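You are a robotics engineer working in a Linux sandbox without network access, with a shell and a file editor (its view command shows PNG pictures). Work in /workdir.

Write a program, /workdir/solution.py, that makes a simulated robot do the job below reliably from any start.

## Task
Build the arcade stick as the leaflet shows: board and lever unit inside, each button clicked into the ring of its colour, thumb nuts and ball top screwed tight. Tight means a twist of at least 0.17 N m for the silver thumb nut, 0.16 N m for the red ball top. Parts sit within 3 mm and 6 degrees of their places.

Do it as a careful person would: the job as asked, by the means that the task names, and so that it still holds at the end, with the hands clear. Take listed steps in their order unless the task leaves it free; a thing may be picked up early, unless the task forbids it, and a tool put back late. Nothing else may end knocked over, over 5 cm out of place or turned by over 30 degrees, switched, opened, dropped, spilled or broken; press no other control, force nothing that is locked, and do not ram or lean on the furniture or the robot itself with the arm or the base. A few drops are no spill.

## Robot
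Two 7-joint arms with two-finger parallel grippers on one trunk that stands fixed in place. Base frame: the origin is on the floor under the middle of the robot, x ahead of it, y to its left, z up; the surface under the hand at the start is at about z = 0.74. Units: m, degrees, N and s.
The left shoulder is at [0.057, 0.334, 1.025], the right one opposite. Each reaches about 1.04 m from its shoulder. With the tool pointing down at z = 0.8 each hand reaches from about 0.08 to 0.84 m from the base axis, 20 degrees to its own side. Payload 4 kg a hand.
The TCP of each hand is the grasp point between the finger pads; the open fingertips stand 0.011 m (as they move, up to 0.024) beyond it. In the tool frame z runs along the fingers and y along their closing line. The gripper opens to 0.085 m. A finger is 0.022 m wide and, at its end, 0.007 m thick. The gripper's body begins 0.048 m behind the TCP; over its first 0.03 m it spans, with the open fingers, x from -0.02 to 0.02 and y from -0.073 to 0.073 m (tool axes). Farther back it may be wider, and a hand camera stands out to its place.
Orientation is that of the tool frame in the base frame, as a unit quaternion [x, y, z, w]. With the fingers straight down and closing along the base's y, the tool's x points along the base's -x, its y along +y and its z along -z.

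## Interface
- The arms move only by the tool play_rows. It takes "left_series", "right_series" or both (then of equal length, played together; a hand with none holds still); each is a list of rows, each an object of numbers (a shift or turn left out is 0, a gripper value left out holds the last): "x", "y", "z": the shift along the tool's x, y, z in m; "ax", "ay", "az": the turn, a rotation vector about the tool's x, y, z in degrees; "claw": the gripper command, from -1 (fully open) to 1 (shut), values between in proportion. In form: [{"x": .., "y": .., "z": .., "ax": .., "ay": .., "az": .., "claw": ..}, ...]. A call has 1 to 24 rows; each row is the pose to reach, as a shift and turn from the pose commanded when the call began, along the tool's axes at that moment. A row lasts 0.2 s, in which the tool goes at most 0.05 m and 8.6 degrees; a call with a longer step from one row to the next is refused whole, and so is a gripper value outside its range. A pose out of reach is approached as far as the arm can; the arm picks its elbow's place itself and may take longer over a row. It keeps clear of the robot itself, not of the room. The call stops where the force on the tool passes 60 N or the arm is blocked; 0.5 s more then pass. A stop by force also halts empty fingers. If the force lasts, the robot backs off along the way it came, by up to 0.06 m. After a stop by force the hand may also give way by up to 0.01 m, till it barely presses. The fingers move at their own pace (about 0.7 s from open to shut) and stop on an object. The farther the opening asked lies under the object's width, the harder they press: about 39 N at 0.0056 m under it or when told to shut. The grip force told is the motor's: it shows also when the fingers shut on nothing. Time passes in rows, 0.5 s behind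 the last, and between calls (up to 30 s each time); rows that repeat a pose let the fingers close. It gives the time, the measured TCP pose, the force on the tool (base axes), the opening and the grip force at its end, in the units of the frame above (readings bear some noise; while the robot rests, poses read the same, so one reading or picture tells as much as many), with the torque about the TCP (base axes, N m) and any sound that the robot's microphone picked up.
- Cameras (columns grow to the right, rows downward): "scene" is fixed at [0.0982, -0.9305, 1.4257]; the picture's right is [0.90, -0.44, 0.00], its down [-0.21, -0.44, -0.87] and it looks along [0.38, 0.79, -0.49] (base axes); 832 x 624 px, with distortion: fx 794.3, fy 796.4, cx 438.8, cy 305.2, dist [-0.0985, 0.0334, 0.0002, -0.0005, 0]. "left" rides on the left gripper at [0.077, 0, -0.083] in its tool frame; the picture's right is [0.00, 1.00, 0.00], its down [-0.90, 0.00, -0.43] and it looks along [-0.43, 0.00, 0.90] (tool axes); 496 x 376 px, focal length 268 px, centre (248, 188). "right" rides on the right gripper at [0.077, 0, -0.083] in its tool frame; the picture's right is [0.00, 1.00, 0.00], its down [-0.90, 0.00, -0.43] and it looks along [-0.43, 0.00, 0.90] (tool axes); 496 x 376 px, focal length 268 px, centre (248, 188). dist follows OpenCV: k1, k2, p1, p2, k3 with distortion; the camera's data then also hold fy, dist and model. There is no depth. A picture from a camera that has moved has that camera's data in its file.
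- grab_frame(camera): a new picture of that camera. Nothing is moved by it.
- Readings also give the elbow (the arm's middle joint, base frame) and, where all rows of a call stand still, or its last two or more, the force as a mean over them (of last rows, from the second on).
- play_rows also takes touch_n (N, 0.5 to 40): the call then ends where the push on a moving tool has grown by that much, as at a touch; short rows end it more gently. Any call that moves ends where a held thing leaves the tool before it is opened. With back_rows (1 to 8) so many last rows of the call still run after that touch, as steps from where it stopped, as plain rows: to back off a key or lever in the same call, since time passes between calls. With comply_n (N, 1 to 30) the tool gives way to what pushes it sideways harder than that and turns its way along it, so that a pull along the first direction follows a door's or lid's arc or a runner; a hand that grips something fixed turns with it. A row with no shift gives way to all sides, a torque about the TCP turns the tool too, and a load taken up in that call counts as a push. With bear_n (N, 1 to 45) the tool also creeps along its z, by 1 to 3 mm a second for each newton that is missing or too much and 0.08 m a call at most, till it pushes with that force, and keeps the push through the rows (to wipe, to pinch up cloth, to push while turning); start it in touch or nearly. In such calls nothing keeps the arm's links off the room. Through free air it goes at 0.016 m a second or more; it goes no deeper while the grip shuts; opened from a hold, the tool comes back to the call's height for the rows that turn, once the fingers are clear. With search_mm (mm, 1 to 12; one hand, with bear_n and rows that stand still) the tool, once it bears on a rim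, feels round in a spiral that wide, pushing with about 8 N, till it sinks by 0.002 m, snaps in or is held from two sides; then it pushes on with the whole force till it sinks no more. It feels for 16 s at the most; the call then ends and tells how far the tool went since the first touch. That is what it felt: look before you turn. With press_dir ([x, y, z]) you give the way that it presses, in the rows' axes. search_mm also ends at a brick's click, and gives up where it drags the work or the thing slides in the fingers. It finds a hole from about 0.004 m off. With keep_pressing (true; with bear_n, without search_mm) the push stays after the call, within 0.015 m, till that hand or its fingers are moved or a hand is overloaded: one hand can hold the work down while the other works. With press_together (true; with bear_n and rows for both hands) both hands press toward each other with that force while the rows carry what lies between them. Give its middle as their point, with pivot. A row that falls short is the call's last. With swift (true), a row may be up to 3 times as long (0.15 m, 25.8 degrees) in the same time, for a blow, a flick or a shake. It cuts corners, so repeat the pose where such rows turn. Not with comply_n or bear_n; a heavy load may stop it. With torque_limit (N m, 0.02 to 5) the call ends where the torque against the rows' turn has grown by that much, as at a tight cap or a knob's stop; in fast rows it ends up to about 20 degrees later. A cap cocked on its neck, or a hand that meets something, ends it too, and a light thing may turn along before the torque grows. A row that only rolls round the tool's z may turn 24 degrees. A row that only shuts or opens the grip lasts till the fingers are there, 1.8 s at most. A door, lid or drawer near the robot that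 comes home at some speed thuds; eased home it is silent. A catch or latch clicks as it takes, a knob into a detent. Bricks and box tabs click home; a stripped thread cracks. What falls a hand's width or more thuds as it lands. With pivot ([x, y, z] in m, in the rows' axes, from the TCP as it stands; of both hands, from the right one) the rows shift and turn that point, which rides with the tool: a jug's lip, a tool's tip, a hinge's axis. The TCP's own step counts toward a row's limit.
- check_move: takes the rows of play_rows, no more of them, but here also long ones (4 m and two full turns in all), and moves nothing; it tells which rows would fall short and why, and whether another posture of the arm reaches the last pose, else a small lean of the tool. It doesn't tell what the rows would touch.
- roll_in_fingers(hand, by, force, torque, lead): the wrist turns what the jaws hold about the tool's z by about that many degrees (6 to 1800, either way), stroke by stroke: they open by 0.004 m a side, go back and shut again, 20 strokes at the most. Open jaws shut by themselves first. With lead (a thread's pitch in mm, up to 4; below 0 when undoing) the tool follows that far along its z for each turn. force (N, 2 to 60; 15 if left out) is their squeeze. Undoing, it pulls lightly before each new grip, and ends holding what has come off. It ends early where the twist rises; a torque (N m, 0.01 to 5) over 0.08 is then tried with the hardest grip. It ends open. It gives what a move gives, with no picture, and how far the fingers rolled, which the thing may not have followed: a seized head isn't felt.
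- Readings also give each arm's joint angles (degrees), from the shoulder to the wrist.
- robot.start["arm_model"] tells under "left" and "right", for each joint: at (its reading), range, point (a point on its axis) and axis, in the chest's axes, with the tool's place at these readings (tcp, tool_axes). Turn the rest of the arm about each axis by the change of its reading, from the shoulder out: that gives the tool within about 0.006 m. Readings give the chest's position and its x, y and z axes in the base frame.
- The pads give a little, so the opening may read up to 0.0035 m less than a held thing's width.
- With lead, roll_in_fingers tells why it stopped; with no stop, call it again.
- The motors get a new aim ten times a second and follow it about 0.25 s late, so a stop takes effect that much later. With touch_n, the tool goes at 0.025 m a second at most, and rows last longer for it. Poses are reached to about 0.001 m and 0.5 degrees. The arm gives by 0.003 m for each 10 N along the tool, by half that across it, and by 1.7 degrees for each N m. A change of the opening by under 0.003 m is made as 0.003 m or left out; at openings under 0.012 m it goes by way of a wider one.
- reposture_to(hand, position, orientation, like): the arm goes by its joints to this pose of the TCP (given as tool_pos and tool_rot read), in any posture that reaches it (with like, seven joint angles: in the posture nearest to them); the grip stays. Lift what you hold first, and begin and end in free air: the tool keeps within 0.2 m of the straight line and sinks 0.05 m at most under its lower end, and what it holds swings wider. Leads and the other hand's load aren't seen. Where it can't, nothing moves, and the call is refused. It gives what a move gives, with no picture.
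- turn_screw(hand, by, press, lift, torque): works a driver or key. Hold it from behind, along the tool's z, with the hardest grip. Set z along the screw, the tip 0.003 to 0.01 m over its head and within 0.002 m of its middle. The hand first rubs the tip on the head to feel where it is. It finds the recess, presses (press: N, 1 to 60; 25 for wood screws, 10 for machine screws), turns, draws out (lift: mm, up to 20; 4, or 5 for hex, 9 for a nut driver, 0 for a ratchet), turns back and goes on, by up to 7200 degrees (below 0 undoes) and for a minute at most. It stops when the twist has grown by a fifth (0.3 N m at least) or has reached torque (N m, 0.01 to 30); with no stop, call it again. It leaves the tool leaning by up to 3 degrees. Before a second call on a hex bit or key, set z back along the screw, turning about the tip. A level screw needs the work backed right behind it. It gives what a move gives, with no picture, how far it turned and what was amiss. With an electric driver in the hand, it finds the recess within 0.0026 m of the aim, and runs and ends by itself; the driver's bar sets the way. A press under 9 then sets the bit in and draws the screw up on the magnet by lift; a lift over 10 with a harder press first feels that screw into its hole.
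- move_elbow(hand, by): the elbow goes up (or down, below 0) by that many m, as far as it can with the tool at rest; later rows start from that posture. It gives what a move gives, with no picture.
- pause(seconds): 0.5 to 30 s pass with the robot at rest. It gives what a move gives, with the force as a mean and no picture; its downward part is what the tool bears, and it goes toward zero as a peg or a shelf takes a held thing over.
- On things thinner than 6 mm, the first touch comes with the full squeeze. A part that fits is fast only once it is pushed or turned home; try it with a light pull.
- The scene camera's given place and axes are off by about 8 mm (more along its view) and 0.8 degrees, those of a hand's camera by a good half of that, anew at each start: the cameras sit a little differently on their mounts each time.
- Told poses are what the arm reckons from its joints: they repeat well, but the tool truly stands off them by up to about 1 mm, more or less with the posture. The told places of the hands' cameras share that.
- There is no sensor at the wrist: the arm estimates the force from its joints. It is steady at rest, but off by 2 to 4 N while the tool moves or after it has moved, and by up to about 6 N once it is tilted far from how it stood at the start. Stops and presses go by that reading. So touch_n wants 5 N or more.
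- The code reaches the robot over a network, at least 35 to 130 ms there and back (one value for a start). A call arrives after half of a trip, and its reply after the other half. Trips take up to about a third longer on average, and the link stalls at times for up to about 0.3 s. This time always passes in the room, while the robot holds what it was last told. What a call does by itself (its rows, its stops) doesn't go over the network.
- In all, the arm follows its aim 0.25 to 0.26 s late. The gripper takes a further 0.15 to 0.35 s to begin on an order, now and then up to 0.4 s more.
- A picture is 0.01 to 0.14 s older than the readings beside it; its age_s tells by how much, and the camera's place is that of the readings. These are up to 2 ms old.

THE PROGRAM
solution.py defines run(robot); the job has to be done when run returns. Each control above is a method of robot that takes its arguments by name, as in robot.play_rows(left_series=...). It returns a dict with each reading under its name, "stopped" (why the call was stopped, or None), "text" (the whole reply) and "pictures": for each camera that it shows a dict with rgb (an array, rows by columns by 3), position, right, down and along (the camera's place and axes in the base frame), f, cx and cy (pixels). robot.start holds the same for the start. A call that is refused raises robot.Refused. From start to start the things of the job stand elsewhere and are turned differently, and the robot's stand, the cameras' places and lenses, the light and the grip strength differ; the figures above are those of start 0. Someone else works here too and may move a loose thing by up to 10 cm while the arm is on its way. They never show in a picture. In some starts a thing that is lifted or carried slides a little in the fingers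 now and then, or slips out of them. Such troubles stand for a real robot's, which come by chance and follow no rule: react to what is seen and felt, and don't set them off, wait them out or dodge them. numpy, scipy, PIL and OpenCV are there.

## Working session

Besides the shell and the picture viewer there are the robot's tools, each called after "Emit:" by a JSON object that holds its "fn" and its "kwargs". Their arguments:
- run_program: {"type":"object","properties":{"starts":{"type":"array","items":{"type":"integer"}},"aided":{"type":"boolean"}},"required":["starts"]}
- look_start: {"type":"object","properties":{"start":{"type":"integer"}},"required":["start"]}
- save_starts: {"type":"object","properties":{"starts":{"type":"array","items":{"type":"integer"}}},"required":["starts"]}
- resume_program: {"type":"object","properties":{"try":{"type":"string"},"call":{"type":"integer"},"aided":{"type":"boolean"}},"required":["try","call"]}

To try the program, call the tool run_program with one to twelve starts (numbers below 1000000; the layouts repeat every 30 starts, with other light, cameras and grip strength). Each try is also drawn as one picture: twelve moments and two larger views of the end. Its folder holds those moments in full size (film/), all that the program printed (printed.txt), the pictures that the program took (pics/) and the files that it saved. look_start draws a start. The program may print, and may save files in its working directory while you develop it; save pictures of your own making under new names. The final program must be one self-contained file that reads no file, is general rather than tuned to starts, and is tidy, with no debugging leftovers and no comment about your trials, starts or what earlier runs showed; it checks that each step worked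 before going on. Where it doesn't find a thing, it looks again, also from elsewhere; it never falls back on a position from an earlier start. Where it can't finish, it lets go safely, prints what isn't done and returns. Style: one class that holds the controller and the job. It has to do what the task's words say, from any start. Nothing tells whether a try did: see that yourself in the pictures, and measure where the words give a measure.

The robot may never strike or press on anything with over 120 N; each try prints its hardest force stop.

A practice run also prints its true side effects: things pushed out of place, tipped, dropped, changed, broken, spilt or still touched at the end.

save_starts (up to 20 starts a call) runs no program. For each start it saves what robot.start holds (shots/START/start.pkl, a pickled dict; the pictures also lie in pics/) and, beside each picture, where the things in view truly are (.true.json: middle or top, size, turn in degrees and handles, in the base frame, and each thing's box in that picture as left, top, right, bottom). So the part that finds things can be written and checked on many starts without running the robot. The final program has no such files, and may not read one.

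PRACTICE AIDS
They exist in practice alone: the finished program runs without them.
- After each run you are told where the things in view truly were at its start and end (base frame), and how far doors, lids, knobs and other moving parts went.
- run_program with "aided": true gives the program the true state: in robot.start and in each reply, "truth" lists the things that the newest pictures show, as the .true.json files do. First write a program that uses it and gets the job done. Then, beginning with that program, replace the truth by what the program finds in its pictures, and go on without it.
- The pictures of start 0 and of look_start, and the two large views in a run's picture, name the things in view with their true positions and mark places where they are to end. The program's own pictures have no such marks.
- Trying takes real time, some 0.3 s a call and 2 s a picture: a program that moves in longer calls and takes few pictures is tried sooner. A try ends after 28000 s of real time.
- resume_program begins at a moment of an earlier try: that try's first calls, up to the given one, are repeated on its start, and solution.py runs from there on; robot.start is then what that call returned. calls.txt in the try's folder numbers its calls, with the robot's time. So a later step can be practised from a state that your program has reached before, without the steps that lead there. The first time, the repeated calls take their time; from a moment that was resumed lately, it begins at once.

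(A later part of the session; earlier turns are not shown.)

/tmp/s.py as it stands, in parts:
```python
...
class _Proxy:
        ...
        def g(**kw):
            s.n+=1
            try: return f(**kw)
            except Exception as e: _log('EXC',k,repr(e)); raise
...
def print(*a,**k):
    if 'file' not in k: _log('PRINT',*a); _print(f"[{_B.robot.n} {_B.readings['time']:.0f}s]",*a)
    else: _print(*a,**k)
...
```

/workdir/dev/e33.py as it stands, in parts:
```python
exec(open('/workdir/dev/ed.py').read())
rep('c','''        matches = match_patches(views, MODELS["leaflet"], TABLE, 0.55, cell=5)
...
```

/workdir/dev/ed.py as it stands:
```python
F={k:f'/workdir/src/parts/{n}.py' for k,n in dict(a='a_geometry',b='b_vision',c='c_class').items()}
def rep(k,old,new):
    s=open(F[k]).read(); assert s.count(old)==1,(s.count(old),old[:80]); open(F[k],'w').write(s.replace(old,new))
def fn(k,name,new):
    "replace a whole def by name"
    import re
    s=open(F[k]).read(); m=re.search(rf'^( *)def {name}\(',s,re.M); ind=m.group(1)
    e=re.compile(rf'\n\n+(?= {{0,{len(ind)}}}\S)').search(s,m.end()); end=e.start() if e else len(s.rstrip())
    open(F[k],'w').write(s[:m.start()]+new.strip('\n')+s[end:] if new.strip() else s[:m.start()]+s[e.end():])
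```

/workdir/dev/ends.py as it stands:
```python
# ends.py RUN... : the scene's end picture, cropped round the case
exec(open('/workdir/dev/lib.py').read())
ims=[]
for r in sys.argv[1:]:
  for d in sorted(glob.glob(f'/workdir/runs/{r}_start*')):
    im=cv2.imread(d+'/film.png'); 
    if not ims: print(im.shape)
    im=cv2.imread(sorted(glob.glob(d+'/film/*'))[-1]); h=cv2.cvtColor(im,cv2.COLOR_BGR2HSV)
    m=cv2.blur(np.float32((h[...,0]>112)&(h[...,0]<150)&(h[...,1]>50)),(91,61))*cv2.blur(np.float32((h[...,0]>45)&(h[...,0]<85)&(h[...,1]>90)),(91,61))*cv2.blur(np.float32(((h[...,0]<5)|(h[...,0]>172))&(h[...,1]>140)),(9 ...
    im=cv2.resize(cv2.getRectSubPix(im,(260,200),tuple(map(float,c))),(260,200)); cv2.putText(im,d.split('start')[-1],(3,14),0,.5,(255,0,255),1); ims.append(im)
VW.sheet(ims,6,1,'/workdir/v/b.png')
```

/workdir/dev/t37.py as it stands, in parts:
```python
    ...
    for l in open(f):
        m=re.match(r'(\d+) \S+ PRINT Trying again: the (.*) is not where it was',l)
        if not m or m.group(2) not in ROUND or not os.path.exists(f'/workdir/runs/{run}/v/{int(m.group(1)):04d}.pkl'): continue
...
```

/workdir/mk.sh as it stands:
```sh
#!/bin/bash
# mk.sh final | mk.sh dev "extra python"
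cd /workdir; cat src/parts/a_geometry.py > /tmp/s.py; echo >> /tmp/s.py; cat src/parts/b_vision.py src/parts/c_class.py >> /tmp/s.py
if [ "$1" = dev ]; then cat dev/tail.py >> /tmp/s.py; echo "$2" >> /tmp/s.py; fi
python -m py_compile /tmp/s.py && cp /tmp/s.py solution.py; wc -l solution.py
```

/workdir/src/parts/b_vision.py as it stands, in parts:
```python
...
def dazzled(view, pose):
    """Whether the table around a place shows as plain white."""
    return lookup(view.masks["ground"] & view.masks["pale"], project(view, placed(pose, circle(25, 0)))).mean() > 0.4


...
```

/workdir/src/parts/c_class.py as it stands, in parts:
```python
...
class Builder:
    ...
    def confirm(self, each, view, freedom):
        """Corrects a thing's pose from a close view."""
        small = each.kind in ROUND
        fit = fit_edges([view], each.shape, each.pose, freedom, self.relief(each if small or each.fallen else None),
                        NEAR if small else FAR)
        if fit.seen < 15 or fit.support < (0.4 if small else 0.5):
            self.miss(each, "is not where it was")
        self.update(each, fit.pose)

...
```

View /workdir/v/b.png

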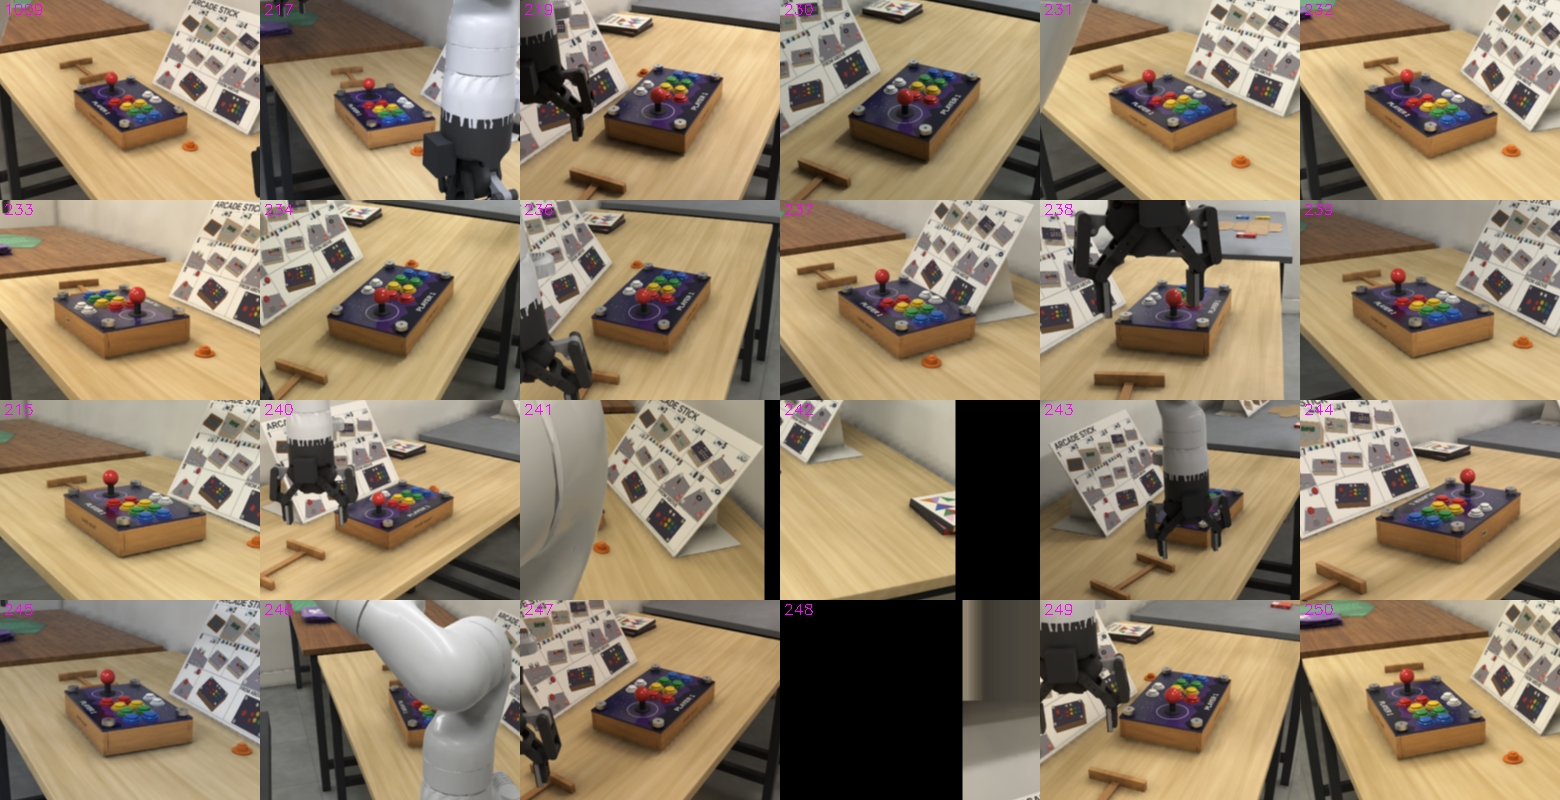

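View /workdir/v/a.png

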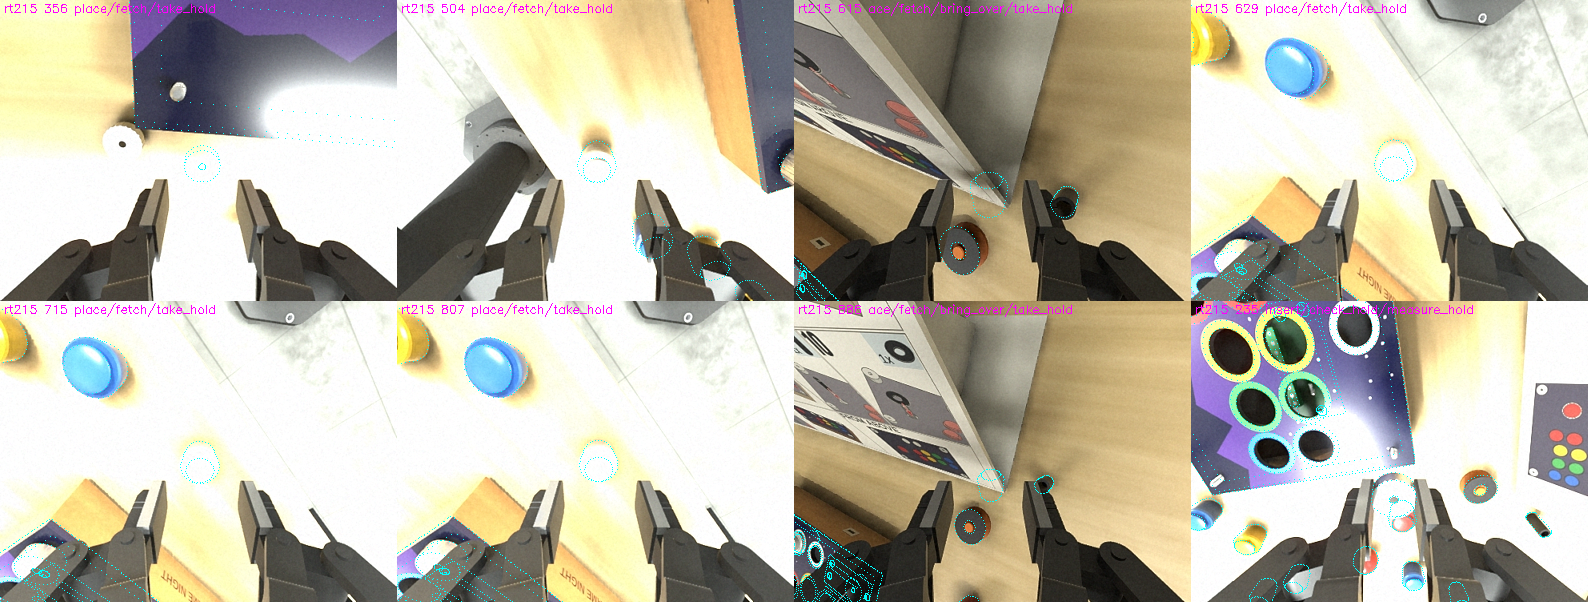

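```bash
cd /workdir; cat > dev/t44.py <<'EOF'
# final twist per threaded part, less the idle reading
import glob,re,sys,numpy as np
A=[]
for r in sys.argv[1:]:
  for f in sorted(glob.glob(f'/workdir/runs/{r}_start*/log.txt')):
    out=[];idle=[];last=[]
    for l in open(f):
        if ' STEP ' in l: idle=[];last=[]
        if 'screw_tight' not in l or 'Tz' not in l: continue
        t=float(re.search(r'Tz (\S+)',l)[1]); g=int(re.search(r' g(\d+)',l)[1])
        if '/rise' in l: out.append(np.array(last[-2:])-np.mean(idle)); A.append((out[-1][-1],np.std(idle),len(last)))
        elif g<5: idle.append(t)
        elif 'close_on' in l: last=[]
        else: last.append(t)
    print(f.split('/')[-2][9:],' '.join(f'{o[-1]:.2f}' for o in out),end=' | ')
A=np.array(A); print('\n',len(A),np.percentile(A,[0,5,50,95,100],axis=0).round(2))
EOF
python dev/t44.py 042 044; grep -h heard runs/04[24]*/log.txt | sed 's/.*heard/heard/; s/[0-9.]\+/N/g' | sort | uniq -c | sort -rn | head
```

```text
1009 0.40 0.39 0.61 0.54 0.53 | 217 0.57 0.31 0.53 0.48 1.22 | 219 0.51 0.62 0.58 0.59 0.59 | 230 0.36 0.46 0.62 0.35 0.71 | 231 0.52 0.49 0.46 0.49 0.80 | 232 0.53 0.51 0.56 0.60 0.72 | 233 0.65 0.41 0.61 0.62 0.74 | 234 0.48 0.58 0.62 0.46 0.59 | 236 0.42 0.41 0.60 0.31 0.89 | 237 0.48 0.34 0.64 0.53 0.83 | 238 0.46 0.67 0.53 0.45 0.37 | 239 0.40 0.47 0.51 0.56 0.61 | 215 0.44 0.48 0.57 0.46 0.88 | 240 0.52 0.42 0.45 0.52 0.59 | 241 0.52 0.50 0.44 0.32 0.58 | 242 0.39 0.55 0.42 0.55 1.03 | 243 0.42 0.59 0.56 0.55 0.56 | 244 0.47 0.39 0.72 0.55 0.78 | 245 0.51 0.47 0.47 0.68 0.82 | 246 0.56 0.55 0.34 0.54 0.87 | 247 0.49 0.68 0.49 0.51 0.76 | 248 0.46 0.50 0.59 0.60 0.97 | 249 0.38 0.47 0.89 0.50 0.75 | 250 0.43 0.57 0.46 0.59 0.58 | 
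 120 [[ 0.31  0.04  1.  ]
 [ 0.36  0.04  2.  ]
 [ 0.53  0.07  4.  ]
 [ 0.87  0.11  6.05]
 [ 1.22  0.13 12.  ]]
    240 heard: snap
      1 heard: thud STOP stopped in row N (left hand): the held thing left the tool; the commanded pose is now the measured one
      1 heard: thud
```

```bash
cd /workdir
cat > dev/e34.py <<'EOF'
exec(open('/workdir/dev/ed.py').read())
rep('c','fit.support < (0.4 if small else 0.5):','fit.support < (0.4 if small else 0.5) - 0.15 * dazzled(view, each.pose):')
EOF
python dev/e34.py; for r in 023 024 025 034 040 042 044; do grep -H "PRINT.*\(slipped\|slid in\|askew\)" runs/${r}_*/log.txt; done | sed 's/runs.//; s/.log.txt:/ /; s/PRINT Trying again: the //; s/ [0-9]*s / /; s/ \(out of\|in\) the fingers.//' | awk '{k=$1; $1=""; a[k]=a[k] ";" $0} END{for(k in a) print k a[k]}' | sort; ls -d runs/0{23,24,25,34,40,42,44}_* | wc -l; cat dev/drop2.py
```

```text
023_start100; 340 nut slid
023_start105; 108 nut slid; 161 nut slid
023_start114; 135 nut slid; 136 nut slipped
023_start97; 283 nut slid; 305 nut slid; 403 nut slid
024_start122; 585 washer slid
024_start133; 36 board slipped
024_start146; 225 nut sits askew; 246 nut sits askew; 266 nut sits askew
025_start161; 479 yellow button slipped; 530 yellow button sits askew
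025_start177; 34 board slipped
034_start184; 94 panel slipped
034_start200; 59 board slipped; 130 board slipped
040_start218; 56 lever slipped
040_start224; 101 panel slipped; 177 nut sits askew; 198 nut slipped; 763 blue button slid
042_start238; 99 nut slipped; 400 white button slid
044_start215; 968 green button slid; 969 green button slipped
044_start240; 34 board slipped
044_start242; 388 white button slipped
044_start244; 226 nut sits askew
044_start245; 271 nut slid
044_start249; 498 green button slid
82
# induced drops
import random as _random
class Dev(Dev):
    drop_in=None
    def follow(s,poses,opening=None,**o):
        if s.drop_in is None or not s.held or 'travel' not in _stack(): return super().follow(poses,opening,**o)
        if s.drop_in>=min(len(poses),19): 
            s.drop_in=max(0,s.drop_in-len(poses))
            if 'rise' in _stack(): return super().follow(poses,opening,**o)
            s.drop_in=min(len(poses),19)-1
        k,s.drop_in=s.drop_in,None
        steps=[inv(s.aim)@p for p in (poses+3*poses[-1:])[:k+4]]
        rows=[dict(zip(("x","y","z","ax","ay","az"),[*(origin(t)/1000).tolist(),*turn_of(t).tolist()]),**({'claw':max(-1,1-2*(s.held.grip.width+_random.uniform(3.5,8))/85)} if i>=k else {})) for i,t in enumerate(steps)]
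        s.readings.update(s.robot.play_rows(**{f"{s.hand}_series":rows})); s.aim=s.tool(); _log('DROP',s.held.part.kind,'row',k,'of',len(poses))
        s.set_fingers(0)

DROPS={}
class Dev(Dev):
    todo=0
    def wanted(s,kind): return sum(step[0]==kind for step in _ALL)-sum(e.kind==kind and e.fitted for e in s.things)-s.__dict__.setdefault('lost',[]).count(kind)
    def insert(s,*a):
        if s.todo: s.todo-=1; s.drop_in=_random.randint(1,12)
        return super().insert(*a)
    def note_fallen(s,kind,views):
        super().note_fallen(kind,views); t=s.things[-1]
        _log('FALLEN',kind,*((origin(t.pose).round(),f'tilt {tilt_of(t.pose):.0f}',t.fallen) if t.kind==kind and t.quality==2 else ('none',)),[(x['centre'],x['tilt']) for x in s.readings.get('truth') or [] if norm(np.array(x['centre'])*1000-origin(t.pose))<30 and t.quality==2])
    def survey(s,hand,roll=0):
        if roll==85: raise LookupError('enough')
        return super().survey(hand,roll)
    def do_step(s,*step):
        k=_ALL.index(step); _random.seed(int(1e4*s.tool()[0,3])); s.todo=int(_random.random()+DROPS.get(k,0)); n=s.todo; t=s.readings['time']
        try: super().do_step(*step); n and _log('RESULT ok',step[0],round(s.readings['time']-t))
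        except LookupError as e:
            _log('RESULT FAIL',step[0],e)
            if k<3 or k==17: raise
            s.lost.append(step[0]); s.knocks=0; s.sought=None
            if s.held: s.withdraw()
            for t in s.things: t.fitted|=t.fallen and t.kind in ROUND; 
_print=lambda *a,_p=_print,**k: _p(*a,**k) if 'file' in k else None
class _Proxy(_Proxy):
    def __init__(s,r,n=0):
        super().__init__(r,n)
        if r.start['time']>1: s.start=dict(r.start); s.home=_pickle.load(open('/workdir/shots/0/start.pkl','rb'))
class Dev(Dev):
    def build(s):
        s.robot.start.update(vars(s.robot).get('home',{})); super().build()
```

```bash
cd /workdir && awk 'length>120{print FILENAME": "FNR}' src/parts/*.py; ./mk.sh dev ""
```

```text
1466 solution.py
```

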